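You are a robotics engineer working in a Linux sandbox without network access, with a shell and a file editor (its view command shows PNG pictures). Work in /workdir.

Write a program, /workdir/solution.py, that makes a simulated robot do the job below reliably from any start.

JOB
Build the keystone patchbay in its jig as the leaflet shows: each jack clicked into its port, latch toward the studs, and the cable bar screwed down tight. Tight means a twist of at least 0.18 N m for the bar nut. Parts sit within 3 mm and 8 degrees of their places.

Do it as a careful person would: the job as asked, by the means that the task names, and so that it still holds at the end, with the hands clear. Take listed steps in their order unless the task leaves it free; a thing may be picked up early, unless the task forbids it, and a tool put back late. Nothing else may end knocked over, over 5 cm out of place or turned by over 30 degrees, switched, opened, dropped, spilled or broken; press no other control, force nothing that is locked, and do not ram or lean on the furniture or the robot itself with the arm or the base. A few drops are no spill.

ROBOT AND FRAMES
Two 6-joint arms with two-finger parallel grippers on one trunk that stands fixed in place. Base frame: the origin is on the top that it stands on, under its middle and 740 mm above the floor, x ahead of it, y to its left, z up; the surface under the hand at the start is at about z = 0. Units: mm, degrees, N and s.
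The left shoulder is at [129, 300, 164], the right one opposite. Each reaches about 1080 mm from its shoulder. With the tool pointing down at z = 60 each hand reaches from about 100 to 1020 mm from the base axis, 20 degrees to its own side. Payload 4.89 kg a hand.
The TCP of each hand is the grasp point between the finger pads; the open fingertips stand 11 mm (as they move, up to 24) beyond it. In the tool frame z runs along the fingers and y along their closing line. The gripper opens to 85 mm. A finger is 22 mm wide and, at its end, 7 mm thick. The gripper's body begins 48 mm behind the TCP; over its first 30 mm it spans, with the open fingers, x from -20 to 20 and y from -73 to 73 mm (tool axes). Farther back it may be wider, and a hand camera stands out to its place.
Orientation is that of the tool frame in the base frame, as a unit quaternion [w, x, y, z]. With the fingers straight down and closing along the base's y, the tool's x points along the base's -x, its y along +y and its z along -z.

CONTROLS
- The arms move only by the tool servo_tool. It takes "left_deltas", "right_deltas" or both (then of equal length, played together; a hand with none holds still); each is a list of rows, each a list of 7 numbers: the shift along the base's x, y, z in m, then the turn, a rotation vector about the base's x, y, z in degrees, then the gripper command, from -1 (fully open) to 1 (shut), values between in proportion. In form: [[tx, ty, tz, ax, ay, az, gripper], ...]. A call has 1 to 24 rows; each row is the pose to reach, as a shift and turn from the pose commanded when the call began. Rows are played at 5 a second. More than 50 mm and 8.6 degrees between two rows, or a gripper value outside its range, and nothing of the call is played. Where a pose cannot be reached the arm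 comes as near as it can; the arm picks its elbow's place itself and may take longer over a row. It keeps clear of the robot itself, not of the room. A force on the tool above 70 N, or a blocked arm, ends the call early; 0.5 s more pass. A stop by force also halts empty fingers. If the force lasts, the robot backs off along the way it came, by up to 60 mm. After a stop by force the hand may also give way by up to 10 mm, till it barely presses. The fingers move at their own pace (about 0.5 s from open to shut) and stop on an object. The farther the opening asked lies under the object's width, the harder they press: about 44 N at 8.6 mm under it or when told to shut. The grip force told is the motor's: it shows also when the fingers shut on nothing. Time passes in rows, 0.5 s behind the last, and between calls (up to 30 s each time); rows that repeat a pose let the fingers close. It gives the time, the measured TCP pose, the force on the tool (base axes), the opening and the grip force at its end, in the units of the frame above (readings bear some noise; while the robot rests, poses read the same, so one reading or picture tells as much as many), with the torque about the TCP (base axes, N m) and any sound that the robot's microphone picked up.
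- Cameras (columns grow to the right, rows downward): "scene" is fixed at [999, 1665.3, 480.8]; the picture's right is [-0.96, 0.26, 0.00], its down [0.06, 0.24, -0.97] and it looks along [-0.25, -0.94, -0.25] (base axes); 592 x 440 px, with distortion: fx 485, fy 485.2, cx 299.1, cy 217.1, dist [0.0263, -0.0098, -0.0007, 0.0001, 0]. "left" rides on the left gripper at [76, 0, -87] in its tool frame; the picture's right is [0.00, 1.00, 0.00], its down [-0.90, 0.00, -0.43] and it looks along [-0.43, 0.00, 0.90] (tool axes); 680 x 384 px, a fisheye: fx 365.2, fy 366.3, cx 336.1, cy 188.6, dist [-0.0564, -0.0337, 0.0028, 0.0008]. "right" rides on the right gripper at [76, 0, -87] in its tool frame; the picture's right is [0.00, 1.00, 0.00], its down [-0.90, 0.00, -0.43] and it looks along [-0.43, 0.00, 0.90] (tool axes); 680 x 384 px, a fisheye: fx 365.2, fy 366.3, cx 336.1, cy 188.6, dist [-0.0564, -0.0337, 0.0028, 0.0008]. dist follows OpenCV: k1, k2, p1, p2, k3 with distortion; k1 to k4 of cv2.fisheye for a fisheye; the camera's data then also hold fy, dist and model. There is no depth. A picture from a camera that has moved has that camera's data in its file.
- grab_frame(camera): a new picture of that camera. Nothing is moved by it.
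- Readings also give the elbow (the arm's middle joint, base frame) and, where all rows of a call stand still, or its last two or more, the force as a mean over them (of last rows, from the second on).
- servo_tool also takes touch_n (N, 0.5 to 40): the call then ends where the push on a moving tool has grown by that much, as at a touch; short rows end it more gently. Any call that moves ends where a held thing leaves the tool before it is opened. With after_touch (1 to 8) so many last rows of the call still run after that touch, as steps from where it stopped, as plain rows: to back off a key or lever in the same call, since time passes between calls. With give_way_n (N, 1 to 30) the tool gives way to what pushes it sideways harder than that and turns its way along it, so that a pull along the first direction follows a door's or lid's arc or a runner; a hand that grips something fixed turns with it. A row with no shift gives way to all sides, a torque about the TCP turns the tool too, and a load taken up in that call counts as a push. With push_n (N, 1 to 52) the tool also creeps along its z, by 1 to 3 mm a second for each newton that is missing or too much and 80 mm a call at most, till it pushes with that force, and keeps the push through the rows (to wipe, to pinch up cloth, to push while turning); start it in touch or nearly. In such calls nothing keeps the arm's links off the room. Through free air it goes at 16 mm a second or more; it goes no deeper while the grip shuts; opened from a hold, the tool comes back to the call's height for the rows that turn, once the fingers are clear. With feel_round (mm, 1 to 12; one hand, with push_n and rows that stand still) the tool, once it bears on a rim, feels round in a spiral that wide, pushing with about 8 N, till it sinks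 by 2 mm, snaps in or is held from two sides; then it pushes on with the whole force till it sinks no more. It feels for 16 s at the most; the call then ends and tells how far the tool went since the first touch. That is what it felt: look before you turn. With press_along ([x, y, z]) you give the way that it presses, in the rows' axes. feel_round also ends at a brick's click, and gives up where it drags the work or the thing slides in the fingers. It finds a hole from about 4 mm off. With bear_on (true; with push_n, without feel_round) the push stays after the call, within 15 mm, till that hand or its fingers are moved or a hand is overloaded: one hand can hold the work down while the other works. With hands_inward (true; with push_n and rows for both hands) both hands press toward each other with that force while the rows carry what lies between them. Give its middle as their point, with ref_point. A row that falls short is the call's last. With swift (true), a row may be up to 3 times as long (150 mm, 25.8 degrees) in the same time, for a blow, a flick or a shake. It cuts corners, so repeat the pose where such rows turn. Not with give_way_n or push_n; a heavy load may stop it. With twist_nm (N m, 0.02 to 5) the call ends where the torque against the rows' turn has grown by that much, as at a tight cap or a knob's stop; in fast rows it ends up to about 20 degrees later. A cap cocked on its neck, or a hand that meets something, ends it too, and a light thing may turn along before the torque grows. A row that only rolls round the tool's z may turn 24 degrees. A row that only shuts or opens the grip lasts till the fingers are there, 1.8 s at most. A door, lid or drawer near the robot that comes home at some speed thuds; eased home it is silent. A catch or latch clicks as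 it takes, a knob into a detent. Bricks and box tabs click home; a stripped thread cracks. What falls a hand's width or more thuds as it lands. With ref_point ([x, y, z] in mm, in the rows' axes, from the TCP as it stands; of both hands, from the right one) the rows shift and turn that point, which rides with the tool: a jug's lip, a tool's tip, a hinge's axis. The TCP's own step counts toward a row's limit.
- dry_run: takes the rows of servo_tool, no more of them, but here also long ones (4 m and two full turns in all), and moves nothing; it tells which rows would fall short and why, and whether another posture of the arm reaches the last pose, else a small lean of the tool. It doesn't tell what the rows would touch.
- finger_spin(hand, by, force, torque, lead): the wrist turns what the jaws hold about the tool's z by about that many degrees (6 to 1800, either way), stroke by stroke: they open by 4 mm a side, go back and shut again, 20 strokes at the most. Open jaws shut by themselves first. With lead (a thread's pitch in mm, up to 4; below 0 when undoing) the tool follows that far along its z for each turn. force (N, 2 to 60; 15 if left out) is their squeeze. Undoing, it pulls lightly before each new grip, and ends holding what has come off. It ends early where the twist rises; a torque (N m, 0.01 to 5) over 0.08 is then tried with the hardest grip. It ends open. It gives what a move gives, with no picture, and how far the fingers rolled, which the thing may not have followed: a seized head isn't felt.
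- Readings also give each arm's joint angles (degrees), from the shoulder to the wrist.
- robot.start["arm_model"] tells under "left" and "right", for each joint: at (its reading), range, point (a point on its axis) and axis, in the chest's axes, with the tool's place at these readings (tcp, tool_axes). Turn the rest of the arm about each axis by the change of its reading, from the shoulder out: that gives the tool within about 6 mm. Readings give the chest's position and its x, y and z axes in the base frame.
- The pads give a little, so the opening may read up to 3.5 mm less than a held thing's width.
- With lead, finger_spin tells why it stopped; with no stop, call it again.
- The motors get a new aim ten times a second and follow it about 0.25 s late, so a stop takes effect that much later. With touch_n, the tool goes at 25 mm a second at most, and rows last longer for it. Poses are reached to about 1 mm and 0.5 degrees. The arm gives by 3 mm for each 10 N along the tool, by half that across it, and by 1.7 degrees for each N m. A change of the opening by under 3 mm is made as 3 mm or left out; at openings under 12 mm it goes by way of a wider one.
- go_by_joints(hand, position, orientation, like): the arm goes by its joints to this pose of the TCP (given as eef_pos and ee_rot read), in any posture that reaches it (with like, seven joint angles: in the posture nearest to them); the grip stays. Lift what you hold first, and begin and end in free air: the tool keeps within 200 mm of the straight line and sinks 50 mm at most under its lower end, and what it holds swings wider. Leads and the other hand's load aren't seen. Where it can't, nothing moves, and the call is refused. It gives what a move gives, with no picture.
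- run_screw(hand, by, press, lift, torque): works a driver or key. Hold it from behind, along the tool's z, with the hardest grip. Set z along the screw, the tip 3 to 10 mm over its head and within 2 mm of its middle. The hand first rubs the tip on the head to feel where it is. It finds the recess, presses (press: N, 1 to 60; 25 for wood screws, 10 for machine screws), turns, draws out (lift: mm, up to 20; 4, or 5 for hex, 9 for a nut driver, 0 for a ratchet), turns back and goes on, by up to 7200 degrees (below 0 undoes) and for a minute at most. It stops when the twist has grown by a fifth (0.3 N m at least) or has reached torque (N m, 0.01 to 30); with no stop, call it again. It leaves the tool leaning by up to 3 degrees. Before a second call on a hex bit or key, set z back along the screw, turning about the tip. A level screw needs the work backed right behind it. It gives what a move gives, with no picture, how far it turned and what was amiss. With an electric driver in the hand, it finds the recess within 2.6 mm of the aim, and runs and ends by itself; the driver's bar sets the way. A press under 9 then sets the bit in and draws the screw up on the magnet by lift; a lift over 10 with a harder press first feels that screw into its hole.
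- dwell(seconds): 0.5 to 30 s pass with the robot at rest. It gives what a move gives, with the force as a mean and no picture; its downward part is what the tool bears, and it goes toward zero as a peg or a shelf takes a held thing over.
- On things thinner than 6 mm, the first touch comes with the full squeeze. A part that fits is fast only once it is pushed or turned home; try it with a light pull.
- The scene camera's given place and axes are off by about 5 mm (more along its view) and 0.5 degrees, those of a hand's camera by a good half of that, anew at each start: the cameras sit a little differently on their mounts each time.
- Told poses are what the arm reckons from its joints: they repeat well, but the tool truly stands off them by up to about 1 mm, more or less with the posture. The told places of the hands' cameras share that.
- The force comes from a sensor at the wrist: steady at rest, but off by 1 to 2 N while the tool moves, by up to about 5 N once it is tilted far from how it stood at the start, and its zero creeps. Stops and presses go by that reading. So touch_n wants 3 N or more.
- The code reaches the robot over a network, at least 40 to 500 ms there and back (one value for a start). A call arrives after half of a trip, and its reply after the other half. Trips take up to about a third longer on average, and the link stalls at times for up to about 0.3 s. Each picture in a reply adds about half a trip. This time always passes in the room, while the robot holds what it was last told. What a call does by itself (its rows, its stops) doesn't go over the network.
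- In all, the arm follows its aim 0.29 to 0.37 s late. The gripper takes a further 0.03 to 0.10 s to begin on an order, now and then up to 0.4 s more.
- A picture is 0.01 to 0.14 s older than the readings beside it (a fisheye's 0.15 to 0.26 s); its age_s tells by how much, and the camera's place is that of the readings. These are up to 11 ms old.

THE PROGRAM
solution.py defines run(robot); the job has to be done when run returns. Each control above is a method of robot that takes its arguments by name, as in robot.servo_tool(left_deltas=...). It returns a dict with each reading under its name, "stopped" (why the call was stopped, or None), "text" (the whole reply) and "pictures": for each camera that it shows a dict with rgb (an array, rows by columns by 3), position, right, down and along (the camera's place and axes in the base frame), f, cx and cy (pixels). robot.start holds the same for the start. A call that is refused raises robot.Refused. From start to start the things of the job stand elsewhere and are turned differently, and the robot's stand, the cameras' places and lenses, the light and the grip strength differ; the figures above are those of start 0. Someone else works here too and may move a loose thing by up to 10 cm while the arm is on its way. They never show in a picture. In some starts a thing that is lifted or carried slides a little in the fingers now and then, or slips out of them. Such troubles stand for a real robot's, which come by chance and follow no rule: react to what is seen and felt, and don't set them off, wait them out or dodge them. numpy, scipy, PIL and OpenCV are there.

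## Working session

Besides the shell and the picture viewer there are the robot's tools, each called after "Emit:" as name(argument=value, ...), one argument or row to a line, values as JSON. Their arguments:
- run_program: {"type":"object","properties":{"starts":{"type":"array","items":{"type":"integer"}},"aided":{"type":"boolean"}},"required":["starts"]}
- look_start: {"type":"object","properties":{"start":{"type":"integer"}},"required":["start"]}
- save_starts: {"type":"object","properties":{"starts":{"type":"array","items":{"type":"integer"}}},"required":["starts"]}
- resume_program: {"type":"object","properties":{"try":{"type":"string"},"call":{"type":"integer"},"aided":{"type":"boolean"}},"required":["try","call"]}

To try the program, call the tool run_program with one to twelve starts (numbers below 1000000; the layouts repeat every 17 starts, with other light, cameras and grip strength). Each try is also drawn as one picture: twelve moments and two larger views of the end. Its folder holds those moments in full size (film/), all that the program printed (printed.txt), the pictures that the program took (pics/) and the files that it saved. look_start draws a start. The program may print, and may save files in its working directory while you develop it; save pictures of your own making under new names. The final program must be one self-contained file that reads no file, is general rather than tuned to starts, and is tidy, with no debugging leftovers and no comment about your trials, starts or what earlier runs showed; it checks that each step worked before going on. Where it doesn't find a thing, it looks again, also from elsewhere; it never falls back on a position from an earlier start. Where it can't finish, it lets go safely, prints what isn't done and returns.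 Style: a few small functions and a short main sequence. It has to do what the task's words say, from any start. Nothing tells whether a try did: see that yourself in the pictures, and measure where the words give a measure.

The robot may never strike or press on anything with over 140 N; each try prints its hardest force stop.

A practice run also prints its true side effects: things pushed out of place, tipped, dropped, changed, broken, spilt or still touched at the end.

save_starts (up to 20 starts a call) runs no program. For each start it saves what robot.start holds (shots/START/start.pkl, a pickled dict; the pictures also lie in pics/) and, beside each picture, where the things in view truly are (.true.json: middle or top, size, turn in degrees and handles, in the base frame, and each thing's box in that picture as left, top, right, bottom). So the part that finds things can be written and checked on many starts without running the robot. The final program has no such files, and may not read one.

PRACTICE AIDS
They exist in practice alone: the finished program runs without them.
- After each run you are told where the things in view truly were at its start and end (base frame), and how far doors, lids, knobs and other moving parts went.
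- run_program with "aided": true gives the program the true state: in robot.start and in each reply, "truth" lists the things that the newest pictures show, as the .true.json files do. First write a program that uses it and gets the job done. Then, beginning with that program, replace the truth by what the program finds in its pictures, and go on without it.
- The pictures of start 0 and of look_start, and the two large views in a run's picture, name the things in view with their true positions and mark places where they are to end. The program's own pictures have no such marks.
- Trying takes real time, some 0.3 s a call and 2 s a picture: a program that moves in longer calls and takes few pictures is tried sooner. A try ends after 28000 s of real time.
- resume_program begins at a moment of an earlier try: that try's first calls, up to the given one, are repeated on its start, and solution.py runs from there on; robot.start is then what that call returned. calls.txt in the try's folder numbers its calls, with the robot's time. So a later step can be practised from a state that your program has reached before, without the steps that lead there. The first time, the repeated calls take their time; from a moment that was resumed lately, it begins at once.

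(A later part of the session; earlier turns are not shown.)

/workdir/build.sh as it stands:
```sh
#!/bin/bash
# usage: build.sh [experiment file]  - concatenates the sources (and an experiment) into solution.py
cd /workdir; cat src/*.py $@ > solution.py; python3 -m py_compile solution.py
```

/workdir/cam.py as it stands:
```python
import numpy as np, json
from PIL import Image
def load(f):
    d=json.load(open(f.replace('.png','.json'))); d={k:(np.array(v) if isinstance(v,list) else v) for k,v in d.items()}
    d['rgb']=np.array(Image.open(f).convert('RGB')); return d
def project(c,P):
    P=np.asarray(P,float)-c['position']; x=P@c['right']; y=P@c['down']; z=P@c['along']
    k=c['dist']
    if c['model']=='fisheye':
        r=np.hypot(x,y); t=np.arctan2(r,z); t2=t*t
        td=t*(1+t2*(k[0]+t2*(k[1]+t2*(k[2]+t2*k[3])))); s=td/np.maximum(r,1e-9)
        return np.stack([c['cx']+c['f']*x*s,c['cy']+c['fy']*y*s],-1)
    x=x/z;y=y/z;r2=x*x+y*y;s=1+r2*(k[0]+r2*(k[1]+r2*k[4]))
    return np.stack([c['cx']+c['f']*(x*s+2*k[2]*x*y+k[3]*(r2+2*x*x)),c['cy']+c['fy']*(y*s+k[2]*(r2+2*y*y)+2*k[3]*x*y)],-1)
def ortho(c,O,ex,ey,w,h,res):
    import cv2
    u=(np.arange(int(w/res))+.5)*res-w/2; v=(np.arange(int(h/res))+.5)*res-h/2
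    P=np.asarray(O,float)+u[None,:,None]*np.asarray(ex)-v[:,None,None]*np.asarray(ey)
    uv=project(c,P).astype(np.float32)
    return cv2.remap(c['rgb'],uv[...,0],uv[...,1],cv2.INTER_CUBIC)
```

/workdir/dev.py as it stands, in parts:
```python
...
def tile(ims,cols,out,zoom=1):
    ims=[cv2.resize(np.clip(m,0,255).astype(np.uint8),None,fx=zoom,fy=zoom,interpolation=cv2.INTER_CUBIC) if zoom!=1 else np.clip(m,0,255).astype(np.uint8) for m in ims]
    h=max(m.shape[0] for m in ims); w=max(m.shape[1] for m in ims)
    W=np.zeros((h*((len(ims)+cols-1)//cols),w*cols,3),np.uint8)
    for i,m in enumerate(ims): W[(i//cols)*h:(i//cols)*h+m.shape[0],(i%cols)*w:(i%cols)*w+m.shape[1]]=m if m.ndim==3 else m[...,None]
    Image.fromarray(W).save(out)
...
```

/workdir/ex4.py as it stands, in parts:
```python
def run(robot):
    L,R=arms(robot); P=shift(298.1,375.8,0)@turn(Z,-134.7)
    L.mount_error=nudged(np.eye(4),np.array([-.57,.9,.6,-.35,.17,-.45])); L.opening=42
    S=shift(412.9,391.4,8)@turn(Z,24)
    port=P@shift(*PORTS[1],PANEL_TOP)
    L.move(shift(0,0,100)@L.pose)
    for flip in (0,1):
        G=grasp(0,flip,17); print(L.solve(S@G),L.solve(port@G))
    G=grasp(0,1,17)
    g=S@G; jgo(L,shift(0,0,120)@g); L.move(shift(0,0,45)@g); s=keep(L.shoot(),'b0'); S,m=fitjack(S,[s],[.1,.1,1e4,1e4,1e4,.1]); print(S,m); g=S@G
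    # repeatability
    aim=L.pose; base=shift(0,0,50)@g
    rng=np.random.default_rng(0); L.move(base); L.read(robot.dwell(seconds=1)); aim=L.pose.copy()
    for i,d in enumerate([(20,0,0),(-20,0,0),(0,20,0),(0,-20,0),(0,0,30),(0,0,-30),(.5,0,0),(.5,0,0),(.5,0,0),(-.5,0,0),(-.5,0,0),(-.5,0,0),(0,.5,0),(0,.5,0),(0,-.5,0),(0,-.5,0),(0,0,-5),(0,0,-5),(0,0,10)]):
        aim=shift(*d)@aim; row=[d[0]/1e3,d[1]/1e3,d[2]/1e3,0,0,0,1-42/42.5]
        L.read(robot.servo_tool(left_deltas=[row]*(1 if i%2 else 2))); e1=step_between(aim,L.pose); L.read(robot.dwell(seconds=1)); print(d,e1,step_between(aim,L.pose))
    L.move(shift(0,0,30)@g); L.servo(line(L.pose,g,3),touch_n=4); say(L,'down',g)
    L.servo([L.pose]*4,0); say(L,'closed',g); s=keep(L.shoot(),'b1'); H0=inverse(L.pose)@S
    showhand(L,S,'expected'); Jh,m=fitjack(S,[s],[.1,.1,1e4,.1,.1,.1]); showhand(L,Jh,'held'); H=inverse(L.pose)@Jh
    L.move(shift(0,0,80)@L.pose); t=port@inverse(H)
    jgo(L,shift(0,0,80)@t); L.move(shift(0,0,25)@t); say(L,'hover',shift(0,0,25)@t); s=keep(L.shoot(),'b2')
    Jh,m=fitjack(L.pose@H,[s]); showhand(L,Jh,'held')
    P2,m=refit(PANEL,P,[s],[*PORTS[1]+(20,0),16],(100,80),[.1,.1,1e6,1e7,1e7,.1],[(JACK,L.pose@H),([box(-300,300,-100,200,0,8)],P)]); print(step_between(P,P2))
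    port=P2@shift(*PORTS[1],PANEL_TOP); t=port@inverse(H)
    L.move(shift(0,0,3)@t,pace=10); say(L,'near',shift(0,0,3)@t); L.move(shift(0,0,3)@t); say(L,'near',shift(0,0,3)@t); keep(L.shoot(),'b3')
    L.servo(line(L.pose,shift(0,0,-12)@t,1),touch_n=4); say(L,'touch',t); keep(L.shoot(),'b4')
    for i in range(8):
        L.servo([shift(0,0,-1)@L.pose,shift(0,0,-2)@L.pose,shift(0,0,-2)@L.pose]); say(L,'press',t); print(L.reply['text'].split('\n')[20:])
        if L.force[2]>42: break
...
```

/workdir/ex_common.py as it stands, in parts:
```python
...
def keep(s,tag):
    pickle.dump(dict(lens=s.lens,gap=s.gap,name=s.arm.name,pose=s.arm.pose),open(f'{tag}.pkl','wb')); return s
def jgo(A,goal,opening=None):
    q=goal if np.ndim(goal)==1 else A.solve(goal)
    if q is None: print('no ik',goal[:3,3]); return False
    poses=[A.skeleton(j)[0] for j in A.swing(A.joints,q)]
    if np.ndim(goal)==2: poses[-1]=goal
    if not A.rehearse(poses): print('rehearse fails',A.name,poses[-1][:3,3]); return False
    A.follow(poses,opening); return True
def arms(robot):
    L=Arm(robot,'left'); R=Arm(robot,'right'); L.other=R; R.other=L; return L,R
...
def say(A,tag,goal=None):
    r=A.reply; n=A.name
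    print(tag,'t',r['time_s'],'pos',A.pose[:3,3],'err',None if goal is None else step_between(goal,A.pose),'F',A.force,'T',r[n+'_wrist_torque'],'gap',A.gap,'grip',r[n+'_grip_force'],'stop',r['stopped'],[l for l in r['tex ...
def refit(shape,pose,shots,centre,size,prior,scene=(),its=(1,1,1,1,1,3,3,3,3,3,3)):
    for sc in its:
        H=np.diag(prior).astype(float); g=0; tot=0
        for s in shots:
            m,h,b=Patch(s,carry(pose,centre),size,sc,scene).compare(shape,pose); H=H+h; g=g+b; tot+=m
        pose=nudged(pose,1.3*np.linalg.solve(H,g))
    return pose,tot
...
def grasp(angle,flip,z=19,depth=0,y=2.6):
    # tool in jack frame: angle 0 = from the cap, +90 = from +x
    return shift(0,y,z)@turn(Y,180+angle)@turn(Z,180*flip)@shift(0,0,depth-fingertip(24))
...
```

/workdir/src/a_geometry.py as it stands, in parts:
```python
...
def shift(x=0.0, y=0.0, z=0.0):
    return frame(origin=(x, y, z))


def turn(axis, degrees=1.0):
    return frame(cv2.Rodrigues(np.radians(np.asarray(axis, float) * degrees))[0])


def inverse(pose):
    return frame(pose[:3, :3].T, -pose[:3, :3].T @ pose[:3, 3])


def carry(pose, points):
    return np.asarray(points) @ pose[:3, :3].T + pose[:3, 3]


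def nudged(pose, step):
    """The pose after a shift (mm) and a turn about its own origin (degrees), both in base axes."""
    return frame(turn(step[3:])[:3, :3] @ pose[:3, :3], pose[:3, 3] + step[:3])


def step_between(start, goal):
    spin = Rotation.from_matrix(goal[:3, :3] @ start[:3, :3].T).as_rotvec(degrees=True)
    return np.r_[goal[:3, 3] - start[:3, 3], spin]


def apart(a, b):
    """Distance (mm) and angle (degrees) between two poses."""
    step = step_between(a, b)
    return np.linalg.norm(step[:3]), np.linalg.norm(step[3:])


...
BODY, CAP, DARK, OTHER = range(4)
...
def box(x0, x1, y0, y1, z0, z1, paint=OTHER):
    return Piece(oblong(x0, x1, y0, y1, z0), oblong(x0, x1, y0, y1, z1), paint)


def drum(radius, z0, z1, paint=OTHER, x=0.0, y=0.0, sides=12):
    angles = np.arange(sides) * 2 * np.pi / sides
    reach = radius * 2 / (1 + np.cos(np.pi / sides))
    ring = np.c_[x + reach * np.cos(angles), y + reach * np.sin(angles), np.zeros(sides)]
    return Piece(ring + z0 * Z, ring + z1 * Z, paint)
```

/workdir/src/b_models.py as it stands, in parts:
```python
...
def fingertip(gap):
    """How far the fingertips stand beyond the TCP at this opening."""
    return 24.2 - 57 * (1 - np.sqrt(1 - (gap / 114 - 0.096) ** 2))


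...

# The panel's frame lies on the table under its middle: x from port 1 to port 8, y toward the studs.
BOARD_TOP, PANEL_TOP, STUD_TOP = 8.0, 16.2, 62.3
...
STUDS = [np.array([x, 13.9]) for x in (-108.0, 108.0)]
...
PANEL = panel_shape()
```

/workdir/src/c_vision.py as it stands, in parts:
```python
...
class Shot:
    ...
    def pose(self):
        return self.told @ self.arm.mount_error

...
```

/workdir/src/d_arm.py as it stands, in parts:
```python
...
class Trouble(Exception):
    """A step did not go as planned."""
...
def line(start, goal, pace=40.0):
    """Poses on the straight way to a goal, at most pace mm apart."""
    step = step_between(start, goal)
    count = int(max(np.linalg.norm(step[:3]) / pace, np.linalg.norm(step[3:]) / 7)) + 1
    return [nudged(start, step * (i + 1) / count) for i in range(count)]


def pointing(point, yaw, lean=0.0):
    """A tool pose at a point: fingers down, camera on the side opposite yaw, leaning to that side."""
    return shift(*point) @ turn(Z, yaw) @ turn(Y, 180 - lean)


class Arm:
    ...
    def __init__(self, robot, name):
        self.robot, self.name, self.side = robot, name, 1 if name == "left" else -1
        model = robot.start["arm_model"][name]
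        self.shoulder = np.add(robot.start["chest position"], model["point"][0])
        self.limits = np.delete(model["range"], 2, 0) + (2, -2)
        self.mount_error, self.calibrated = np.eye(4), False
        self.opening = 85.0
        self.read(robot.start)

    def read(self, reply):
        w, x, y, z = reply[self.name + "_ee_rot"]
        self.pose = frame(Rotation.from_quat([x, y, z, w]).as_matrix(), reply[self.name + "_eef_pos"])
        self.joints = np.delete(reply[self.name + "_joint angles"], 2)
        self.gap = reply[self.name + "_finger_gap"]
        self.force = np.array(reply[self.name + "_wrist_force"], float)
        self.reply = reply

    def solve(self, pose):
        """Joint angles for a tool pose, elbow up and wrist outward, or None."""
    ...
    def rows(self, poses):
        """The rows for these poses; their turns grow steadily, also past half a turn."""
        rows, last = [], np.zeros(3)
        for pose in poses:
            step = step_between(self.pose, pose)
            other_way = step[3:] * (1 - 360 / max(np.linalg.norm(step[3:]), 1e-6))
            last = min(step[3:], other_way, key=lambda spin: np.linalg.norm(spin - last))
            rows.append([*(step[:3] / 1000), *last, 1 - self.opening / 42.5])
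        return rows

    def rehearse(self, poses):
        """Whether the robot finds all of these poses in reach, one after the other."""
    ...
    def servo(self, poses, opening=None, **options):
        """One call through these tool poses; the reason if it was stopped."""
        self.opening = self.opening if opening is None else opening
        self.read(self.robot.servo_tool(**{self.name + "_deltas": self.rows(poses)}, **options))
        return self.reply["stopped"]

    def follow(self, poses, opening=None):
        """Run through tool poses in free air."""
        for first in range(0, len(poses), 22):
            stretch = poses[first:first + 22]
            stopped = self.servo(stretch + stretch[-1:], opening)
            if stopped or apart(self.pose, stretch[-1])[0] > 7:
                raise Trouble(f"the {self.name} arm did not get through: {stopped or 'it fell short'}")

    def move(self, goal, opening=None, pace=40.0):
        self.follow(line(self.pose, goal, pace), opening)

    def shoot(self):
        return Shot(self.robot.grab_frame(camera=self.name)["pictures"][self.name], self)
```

View /workdir/runs/009_start0/film.png

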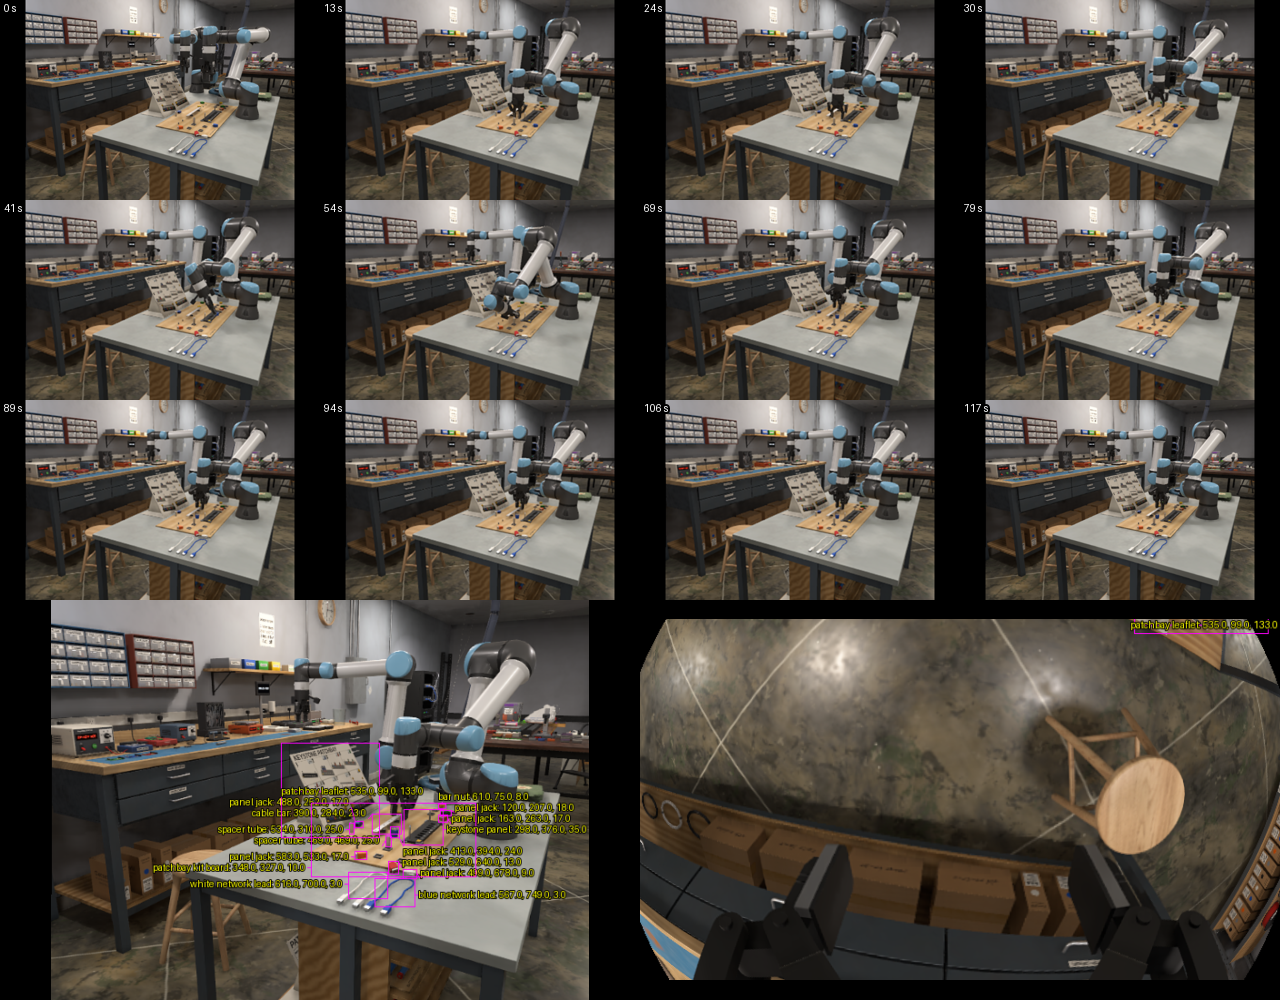

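```bash
cd /workdir && python3 - <<'E'
s=open('src/d_arm.py').read()
s=s.replace('''        self.read(robot.start)

''','''        self.read(robot.start)
        self.aim = self.pose

''',1)
s=s.replace("step = step_between(self.pose, pose)\n            other_way","step = step_between(self.aim, pose)\n            other_way")
s=s.replace('''**options))
        return self.reply["stopped"]''','''**options))
        self.aim = self.pose if self.reply["stopped"] or "push_n" in options else poses[-1]
        return self.reply["stopped"]''')
s=s.replace('''            if stopped or apart(self.pose, stretch[-1])[0] > 7:
                raise Trouble(f"the {self.name} arm did not get through: {stopped or 'it fell short'}")
''','''            error = step_between(self.aim, self.pose)
            self.aim = nudged(self.aim, error * (0.25 if np.abs(error).max() < 1.5 else 1))
            if stopped or np.abs(error).max() > 5:
                raise Trouble(f"the {self.name} arm did not get through: {stopped or 'it fell short'}")
''').replace("self.follow(line(self.pose, goal, pace), opening)","self.follow(line(self.aim, goal, pace), opening)")
open('src/d_arm.py','w').write(s)
s=open('ex4.py').read()
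a=s.index("    # repeatability"); b=s.index("    L.move(shift(0,0,30)@g)")
s=s[:a]+s[b:]
s=s.replace("jgo(L,shift(0,0,120)@g); L.move(shift(0,0,45)@g)","jgo(L,shift(0,0,120)@S@grasp(0,0,17)); jgo(L,shift(0,0,45)@g)").replace("line(L.pose","line(L.aim").replace("[L.pose]","[L.aim]").replace(")@L.pose",")@L.aim").replace("L.move(shift(0,0,80)@L.aim)","L.move(shift(0,0,50)@L.aim)").replace("jgo(L,shift(0,0,80)@t)","jgo(L,shift(0,0,55)@t)")
open('ex4.py','w').write(s)
E
./build.sh ex_common.py ex4.py
```

```text
(no output)
```

Emit:
resume_program(
  try="runs/008_start0",
  call=41,
  aided=true,
)

```text
start 0: the program ran to its end; ended at 105 s after 35 calls; force stops 0; side effects: none; picture: runs/010_start0/film.png
truly, at the start (base frame, mm): spacer tube middle [469.0, 469.0, 25.0], turned -79.0 degrees; spacer tube middle [534.0, 310.0, 25.0], turned -91.0 degrees; cable bar middle [390.0, 284.0, 23.0], turned -135.0 degrees; panel jack middle [372.0, 555.0, 17.0], turned -169.0 degrees; panel jack middle [488.0, 252.0, 17.0], turned 98.0 degrees; panel jack middle [583.0, 533.0, 17.0], turned -146.0 degrees; panel jack middle [219.0, 56.0, 17.0], turned 55.0 degrees; panel jack middle [499.0, 678.0, 9.0], turned 4.0 degrees; panel jack middle [529.0, 639.0, 13.0], turned 45.0 degrees; panel jack middle [163.0, 263.0, 17.0], turned -110.0 degrees; panel jack middle [120.0, 207.0, 18.0], turned -83.0 degrees; bar nut middle [293.0, 158.0, 16.0], turned -115.0 degrees; bar nut middle [61.0, 75.0, 8.0], turned -117.0 degrees; patchbay leaflet middle [535.0, 99.0, 133.0], turned -136.0 degrees; keystone panel middle [298.0, 376.0, 35.0], turned -135.0 degrees; patchbay kit board middle [348.0, 327.0, 10.0], turned -135.0 degrees
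truly, at the end (base frame, mm): spacer tube middle [469.0, 469.0, 25.0], turned -79.0 degrees; spacer tube middle [534.0, 310.0, 25.0], turned -91.0 degrees; cable bar middle [390.0, 284.0, 23.0], turned -135.0 degrees; panel jack middle [356.0, 438.0, 24.0], turned -135.0 degrees; panel jack middle [488.0, 252.0, 17.0], turned 98.0 degrees; panel jack middle [583.0, 533.0, 17.0], turned -146.0 degrees; panel jack middle [219.0, 56.0, 17.0], turned 55.0 degrees; panel jack middle [499.0, 678.0, 9.0], turned 4.0 degrees; panel jack middle [529.0, 640.0, 13.0], turned 45.0 degrees; panel jack middle [163.0, 263.0, 17.0], turned -110.0 degrees; panel jack middle [120.0, 207.0, 18.0], turned -83.0 degrees; bar nut middle [294.0, 158.0, 16.0], turned -115.0 degrees; bar nut middle [61.0, 75.0, 8.0], turned -117.0 degrees; keystone panel middle [299.0, 377.0, 35.0], turned -135.0 degrees; patchbay kit board middle [348.0, 327.0, 10.0], turned -135.0 degrees; patchbay leaflet middle [535.0, 99.0, 133.0], turned -136.0 degrees
 0.01 -0.99]]
[-0.29 -0.02  0.    0.   -0.   -0.12]
near t 85.2 pos [355.3 437.1  60.2] err [ 0.19 -0.01  0.07  0.12 -0.09  0.18] F [ 0.8 -0.1  0. ] T [-0.03, 0.08, 0.03] gap 24.8 grip 43.8 stop None []
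near t 86.3 pos [355.2 437.1  60.2] err [ 0.09 -0.01  0.07  0.12 -0.09  0.18] F [ 0.7 -0.1  0.3] T [-0.01, 0.08, 0.03] gap 24.8 grip 43.7 stop None []
touch t 88.3 pos [355.2 436.8  55.7] err [ 0.09 -0.31 -1.43  0.12 -0.09  0.18] F [1.1 0.3 0.5] T [0.01, 0.04, 0.04] gap 24.8 grip 43.6 stop stopped in row 7 (left hand): the force on the tool changed by as much as was asked; the commanded pose now lies on the row's line, as far along as the tool got []
press t 89.7 pos [355.2 436.8  55.7] err [ 0.09 -0.31 -1.43  0.12 -0.09  0.18] F [-0.3 -0.3  4.1] T [-0.02, 0.05, 0.04] gap 24.8 grip 44.0 stop None []
[]
press t 91.0 pos [355.2 436.8  55.3] err [ 0.09 -0.31 -1.83  0.14  0.16  0.18] F [-1.9 -0.9  8.8] T [-0.05, 0.07, 0.04] gap 24.8 grip 43.3 stop None []
[]
press t 92.2 pos [355.4 436.9  53.9] err [ 0.29 -0.21 -3.23  0.14  0.16  0.18] F [-3.4 -1.9 12.9] T [-0.05, 0.12, 0.04] gap 24.8 grip 44.5 stop None []
[]
press t 93.5 pos [355.3 437.   53.3] err [ 0.19 -0.11 -3.83  0.14  0.16  0.18] F [-3.9 -2.2 15.3] T [-0.1, 0.2, 0.04] gap 24.8 grip 43.8 stop None []
[]
press t 94.8 pos [355.4 437.1  50.5] err [ 0.29 -0.01 -6.63  0.14  0.16  0.18] F [-3.4 -2.2 12.8] T [0.02, 0.13, 0.04] gap 24.8 grip 43.6 stop None ['heard: snap']
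['heard: snap']
press t 96.0 pos [355.6 437.1  49.2] err [ 0.49 -0.01 -7.93  0.14  0.16  0.18] F [-3.1 -1.8 15.2] T [-0.08, 0.24, 0.07] gap 24.8 grip 43.7 stop None []
[]
press t 97.3 pos [355.7 437.1  49.1] err [ 0.59 -0.01 -8.03  0.09  0.27  0.22] F [-4.2 -2.9 21.7] T [-0.07, 0.37, 0.05] gap 24.8 grip 44.0 stop None []
[]
press t 98.5 pos [355.9 437.2  49. ] err [ 0.79  0.09 -8.13  0.2   0.31  0.22] F [-5.6 -4.1 27.4] T [-0.03, 0.39, 0.08] gap 24.8 grip 43.5 stop None []
[]
unload t 99.7 pos [355.6 437.4  49.1] err [ 0.49  0.29 -8.03  0.08  0.01  0.07] F [ 2.6 -1.7  3.4] T [-0.01, 0.17, 0.04] gap 24.8 grip 43.1 stop None []
pull t 101.0 pos [355.5 437.4  49.7] err [ 0.39  0.29 -7.43  0.18  0.06  0.07] F [ 0.6 -0.1 -1.6] T [0.02, 0.07, 0.05] gap 24.8 grip 43.5 stop None []
back t 102.3 pos [355.5 437.4  49.1] err [ 0.39  0.29 -8.03  0.18  0.06  0.07] F [ 0.5 -0.3  2. ] T [0.0, 0.11, 0.04] gap 24.8 grip 43.6 stop None []
[[  1.    -0.    -0.04 -83.53]
 [  0.     1.    -0.    -5.62]
 [  0.04   0.     1.     7.72]
 [  0.     0.     0.     1.  ]]
```

```bash
cd /workdir && head -32 runs/010_start0/printed.txt | cut -c1-250; cat > t1.py <<'E'
from dev import *
ims=[pickle.load(open(f'runs/010_start0/b{k}.pkl','rb'))['lens']['rgb'][110:330,220:460] for k in range(7)]
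tile(ims,4,'v/a.png',1.5)
E
python3 t1.py
```

```text
[-18.06  -3.95 143.24 139.29  90.     5.94] [ -30.21  -15.92  150.2   134.28   90.   -164.91]
None [-30.21 -15.92 150.2  134.28  90.    15.09]
no ik [411.84 393.78  93.82]
[[  0.9   -0.44   0.   413.27]
 [  0.44   0.9    0.   391.2 ]
 [ -0.    -0.     1.     8.  ]
 [  0.     0.     0.     1.  ]] 533.4985
down t 71.3 pos [412.5 393.6  48.8] err [ 0.36  0.06 -0.03  0.26 -0.08  0.13] F [-0.1 -0.6  0.8] T [0.08, -0.01, 0.02] gap 41.7 grip 0.1 stop None []
closed t 73.0 pos [412.4 393.6  48.9] err [ 0.26  0.06  0.07  0.26 -0.08  0.02] F [ 0.1 -0.8  0.6] T [0.1, 0.04, 0.02] gap 24.8 grip 44.1 stop None []
expected jack in tool [-0.33  0.01 21.9 ] 
 [[ 1.  0.  0.]
 [ 0. -1. -0.]
 [ 0.  0. -1.]]
held jack in tool [ 0.11 -0.35 21.93] 
 [[ 1.   -0.   -0.01]
 [-0.   -1.   -0.  ]
 [-0.01  0.   -1.  ]]
hover t 83.0 pos [355.9 437.5  82. ] err [ 0.62  0.26 -0.13  0.12 -0.09  0.06] F [0.6 0.1 0.5] T [-0.05, 0.08, 0.04] gap 24.8 grip 44.2 stop None []
held jack in tool [ 3.75  0.73 19.57] 
 [[ 0.99 -0.01 -0.15]
 [-0.01 -1.   -0.  ]
 [-0.15  0.01 -0.99]]
[-0.29 -0.02  0.    0.   -0.   -0.12]
near t 85.2 pos [355.3 437.1  60.2] err [ 0.19 -0.01  0.07  0.12 -0.09  0.18] F [ 0.8 -0.1  0. ] T [-0.03, 0.08, 0.03] gap 24.8 grip 43.8 stop None []
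near t 86.3 pos [355.2 437.1  60.2] err [ 0.09 -0.01  0.07  0.12 -0.09  0.18] F [ 0.7 -0.1  0.3] T [-0.01, 0.08, 0.03] gap 24.8 grip 43.7 stop None []
touch t 88.3 pos [355.2 436.8  55.7] err [ 0.09 -0.31 -1.43  0.12 -0.09  0.18] F [1.1 0.3 0.5] T [0.01, 0.04, 0.04] gap 24.8 grip 43.6 stop stopped in row 7 (left hand): the force on the tool changed by as much as was asked; the commanded pose now li
press t 89.7 pos [355.2 436.8  55.7] err [ 0.09 -0.31 -1.43  0.12 -0.09  0.18] F [-0.3 -0.3  4.1] T [-0.02, 0.05, 0.04] gap 24.8 grip 44.0 stop None []
[]
press t 91.0 pos [355.2 436.8  55.3] err [ 0.09 -0.31 -1.83  0.14  0.16  0.18] F [-1.9 -0.9  8.8] T [-0.05, 0.07, 0.04] gap 24.8 grip 43.3 stop None []
[]
press t 92.2 pos [355.4 436.9  53.9] err [ 0.29 -0.21 -3.23  0.14  0.16  0.18] F [-3.4 -1.9 12.9] T [-0.05, 0.12, 0.04] gap 24.8 grip 44.5 stop None []
[]
```

View /workdir/v/a.png

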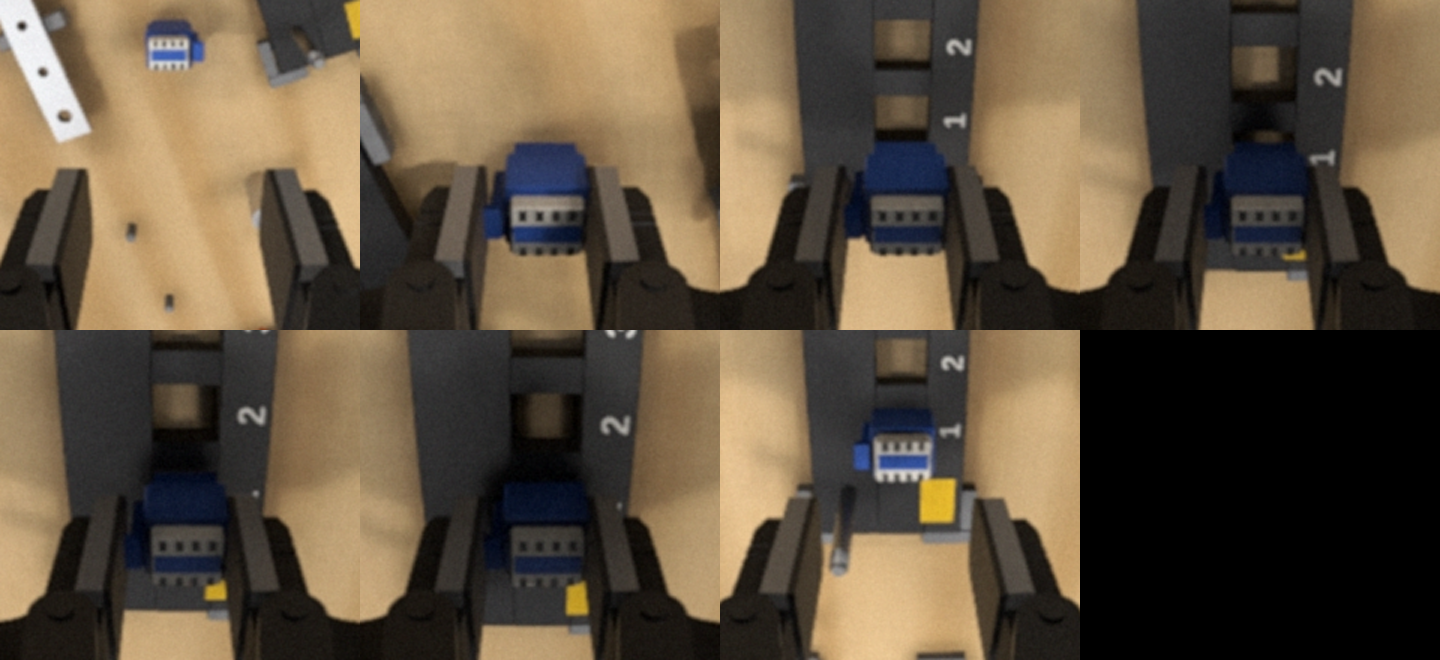

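```bash
cd /workdir && python3 - <<'E'
s=open('src/b_models.py').read()
s=s.replace("# The panel's frame",'''SPACER = [drum(7, 0, 34, sides=16), drum(3.2, 33, 34.1, DARK)]
NUT = [drum(13, 0, 15, BODY, sides=20), drum(3, 14, 15.1, DARK)]
BAR = [box(-120, 120, -9, 9, 0, 5), *(drum(3.2, 4, 5.1, DARK, x) for x in (-108, 108)),
       *(drum(2, 4, 5.1, DARK, x, sides=8) for x in range(-84, 85, 24))]

# The panel's frame''')
open('src/b_models.py','w').write(s)
E
cat > ex5.py <<'E'
FLAT=[.1,.1,1e6,1e7,1e7,1e7]
def run(robot):
    L,R=arms(robot); P=shift(298.7,376.5,0)@turn(Z,-134.8)
    L.mount_error=nudged(np.eye(4),np.array([-.57,.9,.6,-.35,.17,-.45])); L.opening=36
    L.move(shift(0,0,60)@L.aim)
    for k,(xy,stud) in enumerate([((469,469),0),((534,310),1)]):
        S=shift(*xy,8); g=pointing((*xy,8+34-14+fingertip(14)),45)
        jgo(L,shift(0,0,90)@g,34); L.move(shift(0,0,40)@g); s=keep(L.shoot(),f's{k}0'); S,m=refit(SPACER,S,[s],[0,0,22],(40,50),FLAT); print(S[:3,3],m)
        g[:2,3]=S[:2,3]; L.move(shift(0,0,18)@g); L.servo(line(L.aim,g,3),touch_n=4); say(L,'down',g)
        L.servo([L.aim]*4,0); say(L,'closed',g); s=keep(L.shoot(),f's{k}1'); S2,m=refit(SPACER,S,[s],[0,0,28],(40,40),FLAT); print(S2[:3,3]-S[:3,3]); H=inverse(L.pose)@S2; print(H[:3,3])
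        L.move(shift(0,0,80)@L.aim)
        def target(): 
            t=pointing((0,0,0),45); return shift(*(carry(P,[*STUDS[stud],STUD_TOP])-(t@H)[:3,3]))@t
        t=target(); jgo(L,shift(0,0,20)@t); s=keep(L.shoot(),f's{k}2')
        P2,m=refit(PANEL,P,[s],[*STUDS[stud]*(.9,0),20],(100,90),[.1,.1,1e6,1e7,1e7,100],[(SPACER,L.pose@H),([box(-300,300,-100,200,0,8)],P)]); print(step_between(P,P2)); P=P2; t=target()
        L.move(shift(0,0,3)@t); say(L,'near',shift(0,0,3)@t); keep(L.shoot(),f's{k}3')
        L.servo(line(L.aim,shift(0,0,-49)@t,2.5),touch_n=4); say(L,'touch',t)
        if L.pose[2,3]>t[2,3]-40:
            L.servo([L.aim]*3,push_n=10,feel_round=3); say(L,'feel',t); print(L.reply['text'].split('\n')[20:])
            L.servo(line(L.aim,shift(*L.aim[:2,3]-t[:2,3],-49)@t,2.5),touch_n=6); say(L,'touch',t)
        L.servo([L.aim]*4,30); L.move(shift(0,0,70)@L.aim); keep(L.shoot(),f's{k}4')
    B=P@shift(0,130,20); g=pointing(carry(B,[0,0,-4+fingertip(18)]),45)
    jgo(L,shift(0,0,120)@g,36); s=keep(L.shoot(),'r0')
    B,m=refit(BAR,B,[s],[40,0,5],(170,170),[.1,.1,1e6,1e7,1e7,.1],its=(1,1,1,1,2,2,2,2)); print(inverse(P)@B)
    G=shift(0,0,-4+fingertip(18))@turn(Z,180)@turn(Y,180); g=B@G
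    L.move(shift(0,0,18)@g); L.servo(line(L.aim,g,3),touch_n=4); say(L,'down',g)
    L.servo([L.aim]*4,0); say(L,'closed',g); s=keep(L.shoot(),'r1')
    B2,m=refit(BAR,B,[s],[60,0,5],(60,140),[.1,.1,1e6,1e7,1e7,.1],its=(1,1,1,2,2,2,2)); print(step_between(B,B2)); H=inverse(L.pose)@B2
    L.move(shift(0,0,80)@L.aim); say(L,'up'); s=keep(L.shoot(),'r2')
    B3,m=refit(BAR,L.pose@H,[s],[60,0,5],(60,140),[.1,.1,1e6,.1,.1,.1],its=(1,1,1,2,2,2,2)); print(step_between(L.pose@H,B3))
    t=P@shift(0,STUDS[0][1],STUD_TOP)@inverse(H)
    print(L.solve(t), L.rehearse(line(L.aim,shift(0,0,20)@t)+[t,shift(0,0,-12)@t]))
    pickle.dump((P,H),open('PH.pkl','wb')); print(repr(P),repr(H))
    L.move(shift(0,0,20)@t); keep(L.shoot(),'r3');  L.move(shift(0,0,3)@t); say(L,'near',shift(0,0,3)@t); keep(L.shoot(),'r4')
    L.servo(line(L.aim,shift(0,0,-15)@t,1),touch_n=4); say(L,'touch',t); keep(L.shoot(),'r5')
E
./build.sh ex_common.py ex5.py; tail -2 runs/010_start0/calls.txt
```

```text
75 105.2 s servo_tool
76 105.3 s grab_frame
```

Emit:
resume_program(
  try="runs/010_start0",
  call=75,
  aided=true,
)

```text
start 0: the program ran to its end; ended at 171 s after 55 calls; force stops 0; side effects: pp bar is still touched; picture: runs/011_start0/film.png
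truly, at the start (base frame, mm): spacer tube middle [469.0, 469.0, 25.0], turned -79.0 degrees; spacer tube middle [534.0, 310.0, 25.0], turned -91.0 degrees; cable bar middle [390.0, 284.0, 23.0], turned -135.0 degrees; panel jack middle [372.0, 555.0, 17.0], turned -169.0 degrees; panel jack middle [488.0, 252.0, 17.0], turned 98.0 degrees; panel jack middle [583.0, 533.0, 17.0], turned -146.0 degrees; panel jack middle [219.0, 56.0, 17.0], turned 55.0 degrees; panel jack middle [499.0, 678.0, 9.0], turned 4.0 degrees; panel jack middle [529.0, 639.0, 13.0], turned 45.0 degrees; panel jack middle [163.0, 263.0, 17.0], turned -110.0 degrees; panel jack middle [120.0, 207.0, 18.0], turned -83.0 degrees; bar nut middle [293.0, 158.0, 16.0], turned -115.0 degrees; bar nut middle [61.0, 75.0, 8.0], turned -117.0 degrees; patchbay leaflet middle [535.0, 99.0, 133.0], turned -136.0 degrees; keystone panel middle [298.0, 376.0, 35.0], turned -135.0 degrees; patchbay kit board middle [348.0, 327.0, 10.0], turned -135.0 degrees
truly, at the end (base frame, mm): spacer tube middle [384.0, 443.0, 34.0], turned -71.0 degrees; spacer tube middle [233.0, 290.0, 34.0], turned -91.0 degrees; cable bar middle [309.0, 367.0, 54.0], turned -135.0 degrees; panel jack middle [356.0, 438.0, 24.0], turned -135.0 degrees; panel jack middle [488.0, 252.0, 17.0], turned 98.0 degrees; panel jack middle [583.0, 533.0, 17.0], turned -147.0 degrees; panel jack middle [219.0, 56.0, 17.0], turned 56.0 degrees; panel jack middle [499.0, 678.0, 9.0], turned 4.0 degrees; panel jack middle [529.0, 640.0, 13.0], turned 45.0 degrees; panel jack middle [163.0, 263.0, 17.0], turned -111.0 degrees; panel jack middle [120.0, 207.0, 18.0], turned -83.0 degrees; bar nut middle [294.0, 158.0, 16.0], turned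 -115.0 degrees; bar nut middle [61.0, 75.0, 8.0], turned -117.0 degrees; keystone panel middle [299.0, 377.0, 35.0], turned -135.0 degrees; patchbay kit board middle [348.0, 327.0, 10.0], turned -135.0 degrees; patchbay leaflet middle [535.0, 99.0, 133.0], turned -136.0 degrees
.3 grip 43.7 stop stopped in row 2 (left hand): the force on the tool changed by as much as was asked; the commanded pose now lies on the row's line, as far along as the tool got []
[532.84 310.12   8.  ] 161.83217
down t 138.0 pos [533.  310.5  52.2] err [ 0.16  0.38  0.02 -0.27 -0.24  0.18] F [ 0.4 -0.3  1. ] T [0.01, 0.04, 0.03] gap 34.0 grip 0.1 stop None []
closed t 139.7 pos [533.  310.5  52.4] err [ 0.16  0.38  0.22 -0.27 -0.24  0.18] F [ 0.1 -0.5  1.3] T [0.04, 0.02, 0.03] gap 13.9 grip 43.7 stop None []
[-0.63  0.56  0.  ]
[ 0.41  0.97 44.39]
[-0.56  0.08  0.   -0.    0.    0.48]
near t 145.8 pos [232.6 289.7 109. ] err [-0.07 -0.02 -0.7   0.3  -0.12  0.18] F [0.7 0.5 0.5] T [-0.1, 0.1, 0.03] gap 13.9 grip 43.6 stop None []
touch t 150.9 pos [232.7 289.7  61.2] err [  0.03  -0.02 -45.5    0.15  -0.06   0.18] F [ 0.7 -0.1  0.5] T [-0.02, 0.11, 0.02] gap 13.9 grip 43.8 stop stopped in row 21 (left hand): the force on the tool changed by as much as was asked; the commanded pose now lies on the row's line, as far along as the tool got []
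[[  1.     0.    -0.     1.77]
 [ -0.     1.    -0.   130.44]
 [  0.     0.     1.    20.  ]
 [  0.     0.     0.     1.  ]]
down t 159.6 pos [389.6 283.9  40.1] err [ 0.34 -0.16  0.01  0.21  0.09 -0.11] F [0.6 0.  0.8] T [-0.01, 0.08, 0.02] gap 35.5 grip 0.1 stop None []
closed t 161.3 pos [389.6 283.9  40.2] err [ 0.34 -0.16  0.11  0.21  0.09 -0.11] F [0.2 0.3 1.2] T [-0.11, 0.11, 0.02] gap 18.0 grip 43.6 stop None []
[-0.34  0.47 -0.    0.   -0.    0.08]
up t 163.0 pos [388.9 283.9 120.8] err None F [ 0.2  0.1 -0.2] T [-0.03, 0.01, 0.0] gap 18.0 grip 44.2 stop None []
[-0.7   0.4   0.   10.09  8.3   0.38]
[-19.43 -30.93 152.3  121.35  90.23  25.83] True
array([[ -0.7 ,   0.71,   0.  , 297.56],
       [ -0.71,  -0.7 ,  -0.  , 376.84],
       [  0.  ,  -0.  ,   1.  ,   0.  ],
       [  0.  ,   0.  ,   0.  ,   1.  ]]) array([[ 1.  , -0.  , -0.  ,  0.06],
       [-0.  , -1.  ,  0.  ,  0.85],
       [-0.  , -0.  , -1.  , 20.2 ],
       [ 0.  ,  0.  ,  0.  ,  1.  ]])
near t 166.0 pos [307.7 366.1  85.6] err [-0.44 -0.35  0.1  -0.    0.   -0.12] F [0.3 0.1 0. ] T [-0.03, 0.02, 0.04] gap 18.0 grip 44.1 stop None []
touch t 170.4 pos [308.5 366.   71.3] err [  0.36  -0.45 -11.2   -0.     0.    -0.12] F [0.5 0.8 1. ] T [-0.07, 0.02, 0.04] gap 18.0 grip 44.1 stop stopped in row 18 (left hand): the force on the tool changed by as much as was asked; the commanded pose now lies on the row's line, as far along as the tool got []
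```

```bash
cd /workdir && cat $(ls -d runs/* | tail -1)/printed.txt | cut -c1-330
```

```text
[467.92 468.62   8.  ] 850.8367
down t 112.9 pos [467.7 468.4  51.8] err [-0.22 -0.22 -0.38 -0.04  0.11  0.03] F [1.2 0.9 1.8] T [-0.15, 0.18, 0.02] gap 33.7 grip 0.1 stop None []
closed t 114.6 pos [467.7 468.3  52. ] err [-0.22 -0.32 -0.18 -0.04  0.11  0.03] F [1.3 0.8 1.4] T [-0.19, 0.16, 0.03] gap 13.6 grip 43.9 stop None []
[-0.64  0.68  0.  ]
[-0.5   0.96 44.  ]
[-0.58  0.25  0.    0.   -0.   -0.23]
near t 119.5 pos [384.3 442.9 109.4] err [-0.38  0.68  0.1  -0.04  0.11  0.03] F [0.6 0.1 0.8] T [-0.04, 0.09, 0.05] gap 13.6 grip 43.4 stop None []
touch t 121.5 pos [384.7 442.5  98.8] err [ 0.02  0.28 -7.5  -0.04  0.11  0.03] F [0.3 0.3 0.9] T [-0.08, 0.04, 0.05] gap 13.6 grip 44.4 stop stopped in row 6 (left hand): the force on the tool changed by as much as was asked; the commanded pose now lies on the row's line, as far along as the tool got []
feel t 127.1 pos [384.5 443.   61. ] err [ -0.18   0.78 -45.3    0.09  -0.21   0.03] F [0.4 0.1 1.1] T [-0.04, 0.03, 0.03] gap 13.3 grip 43.8 stop stopped in row 3 (left hand): it sank and bears again, or is held from two sides; the commanded pose is now the measured one []
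['the left tool went since the first touch: [-0.5, 0.5, -38.0]', 'chest position: [0.0, -0.0, 164.0]', 'chest axes: [[1.0, 0.0, 0.0], [0.0, 1.0, 0.0], [0.0, 0.0, 1.0]]', 'stopped in row 3 (left hand): it sank and bears again, or is held from two sides; the commanded pose is now the measured one']
touch t 128.2 pos [384.5 443.   61. ] err [ -0.18   0.78 -45.3    0.09  -0.21   0.03] F [ 0.2 -0.3  1.1] T [-0.01, 0.02, 0.02] gap 13.3 grip 43.7 stop stopped in row 2 (left hand): the force on the tool changed by as much as was asked; the commanded pose now lies on the row's line, as far along as the tool got []
[532.84 310.12   8.  ] 161.83217
down t 138.0 pos [533.  310.5  52.2] err [ 0.16  0.38  0.02 -0.27 -0.24  0.18] F [ 0.4 -0.3  1. ] T [0.01, 0.04, 0.03] gap 34.0 grip 0.1 stop None []
closed t 139.7 pos [533.  310.5  52.4] err [ 0.16  0.38  0.22 -0.27 -0.24  0.18] F [ 0.1 -0.5  1.3] T [0.04, 0.02, 0.03] gap 13.9 grip 43.7 stop None []
[-0.63  0.56  0.  ]
[ 0.41  0.97 44.39]
[-0.56  0.08  0.   -0.    0.    0.48]
near t 145.8 pos [232.6 289.7 109. ] err [-0.07 -0.02 -0.7   0.3  -0.12  0.18] F [0.7 0.5 0.5] T [-0.1, 0.1, 0.03] gap 13.9 grip 43.6 stop None []
touch t 150.9 pos [232.7 289.7  61.2] err [  0.03  -0.02 -45.5    0.15  -0.06   0.18] F [ 0.7 -0.1  0.5] T [-0.02, 0.11, 0.02] gap 13.9 grip 43.8 stop stopped in row 21 (left hand): the force on the tool changed by as much as was asked; the commanded pose now lies on the row's line, as far along as the tool got []
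[[  1.     0.    -0.     1.77]
 [ -0.     1.    -0.   130.44]
 [  0.     0.     1.    20.  ]
 [  0.     0.     0.     1.  ]]
down t 159.6 pos [389.6 283.9  40.1] err [ 0.34 -0.16  0.01  0.21  0.09 -0.11] F [0.6 0.  0.8] T [-0.01, 0.08, 0.02] gap 35.5 grip 0.1 stop None []
closed t 161.3 pos [389.6 283.9  40.2] err [ 0.34 -0.16  0.11  0.21  0.09 -0.11] F [0.2 0.3 1.2] T [-0.11, 0.11, 0.02] gap 18.0 grip 43.6 stop None []
[-0.34  0.47 -0.    0.   -0.    0.08]
up t 163.0 pos [388.9 283.9 120.8] err None F [ 0.2  0.1 -0.2] T [-0.03, 0.01, 0.0] gap 18.0 grip 44.2 stop None []
[-0.7   0.4   0.   10.09  8.3   0.38]
[-19.43 -30.93 152.3  121.35  90.23  25.83] True
array([[ -0.7 ,   0.71,   0.  , 297.56],
       [ -0.71,  -0.7 ,  -0.  , 376.84],
       [  0.  ,  -0.  ,   1.  ,   0.  ],
       [  0.  ,   0.  ,   0.  ,   1.  ]]) array([[ 1.  , -0.  , -0.  ,  0.06],
       [-0.  , -1.  ,  0.  ,  0.85],
       [-0.  , -0.  , -1.  , 20.2 ],
       [ 0.  ,  0.  ,  0.  ,  1.  ]])
near t 166.0 pos [307.7 366.1  85.6] err [-0.44 -0.35  0.1  -0.    0.   -0.12] F [0.3 0.1 0. ] T [-0.03, 0.02, 0.04] gap 18.0 grip 44.1 stop None []
touch t 170.4 pos [308.5 366.   71.3] err [  0.36  -0.45 -11.2   -0.     0.    -0.12] F [0.5 0.8 1. ] T [-0.07, 0.02, 0.04] gap 18.0 grip 44.1 stop stopped in row 18 (left hand): the force on the tool changed by as much as was asked; the commanded pose now lies on the row's line, as far along as the tool got []
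```

```bash
cd /workdir && cat > ex6.py <<'E'
FLAT=[.1,.1,1e6,1e7,1e7,1e7]
def run(robot):
    L,R=arms(robot); P=shift(298.1,376.5,0)@turn(Z,-134.8)
    L.mount_error=nudged(np.eye(4),np.array([-.57,.9,.6,-.35,.17,-.45])); L.opening=0
    L.servo([L.aim]*4,36); L.move(shift(0,0,70)@L.aim); keep(L.shoot(),'n0')
    xy=(294,158); stud=1
    S=shift(*xy,8); g=pointing((*xy,8+4+fingertip(26)),45)
    jgo(L,shift(0,0,110)@g,46); L.move(shift(0,0,40)@g); s=keep(L.shoot(),'n1'); S,m=refit(NUT,S,[s],[0,0,8],(50,50),FLAT); print(S[:3,3],m)
    g[:2,3]=S[:2,3]; L.move(shift(0,0,18)@g); L.servo(line(L.aim,g,3),touch_n=4); say(L,'down',g)
    L.servo([L.aim]*4,0); say(L,'closed',g); s=keep(L.shoot(),'n2'); S2,m=refit(NUT,S,[s],[0,0,8],(50,50),FLAT); print(S2[:3,3]-S[:3,3]); H=inverse(L.pose)@S2; print(H[:3,3])
    L.move(shift(0,0,90)@L.aim)
    def target(): 
        t=pointing((0,0,0),45); return shift(*(carry(P,[*STUDS[stud],STUD_TOP])-(t@H)[:3,3]))@t
    t=target(); jgo(L,shift(0,0,30)@t); s=keep(L.shoot(),'n3')
    P2,m=refit(PANEL,P,[s],[*STUDS[stud]*(.9,0),20],(100,90),[.1,.1,1e6,1e7,1e7,100],[(NUT,L.pose@H),(BAR,P@shift(0,13.9,51)),([box(-300,300,-100,200,0,8)],P)]); print(step_between(P,P2)); P=P2; t=target()
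    L.move(shift(0,0,3)@t); say(L,'near',shift(0,0,3)@t); keep(L.shoot(),'n4')
    L.servo(line(L.aim,shift(0,0,-8)@t,1),touch_n=4); say(L,'touch',t)
    L.servo([L.aim]*3,push_n=6); say(L,'push',t); keep(L.shoot(),'n5')
    for i in range(8):
        r=robot.finger_spin(hand='left',by=360,force=20,torque=0.3,lead=0.8); L.read(r); L.aim=L.pose; say(L,'spin',t); print(r['text'].split('\n')[20:],[k for k in r if not k.startswith(('left_','right_'))]); 
        s=keep(L.shoot(),f'm{i}'); print([x for x in robot.grab_frame(camera='left').get('truth',[]) if 'nut' in x['name']])
        if i>=3: break
E
./build.sh ex_common.py ex6.py; tail -2 runs/011_start0/calls.txt
```

```text
129 170.4 s servo_tool
130 170.4 s grab_frame
```

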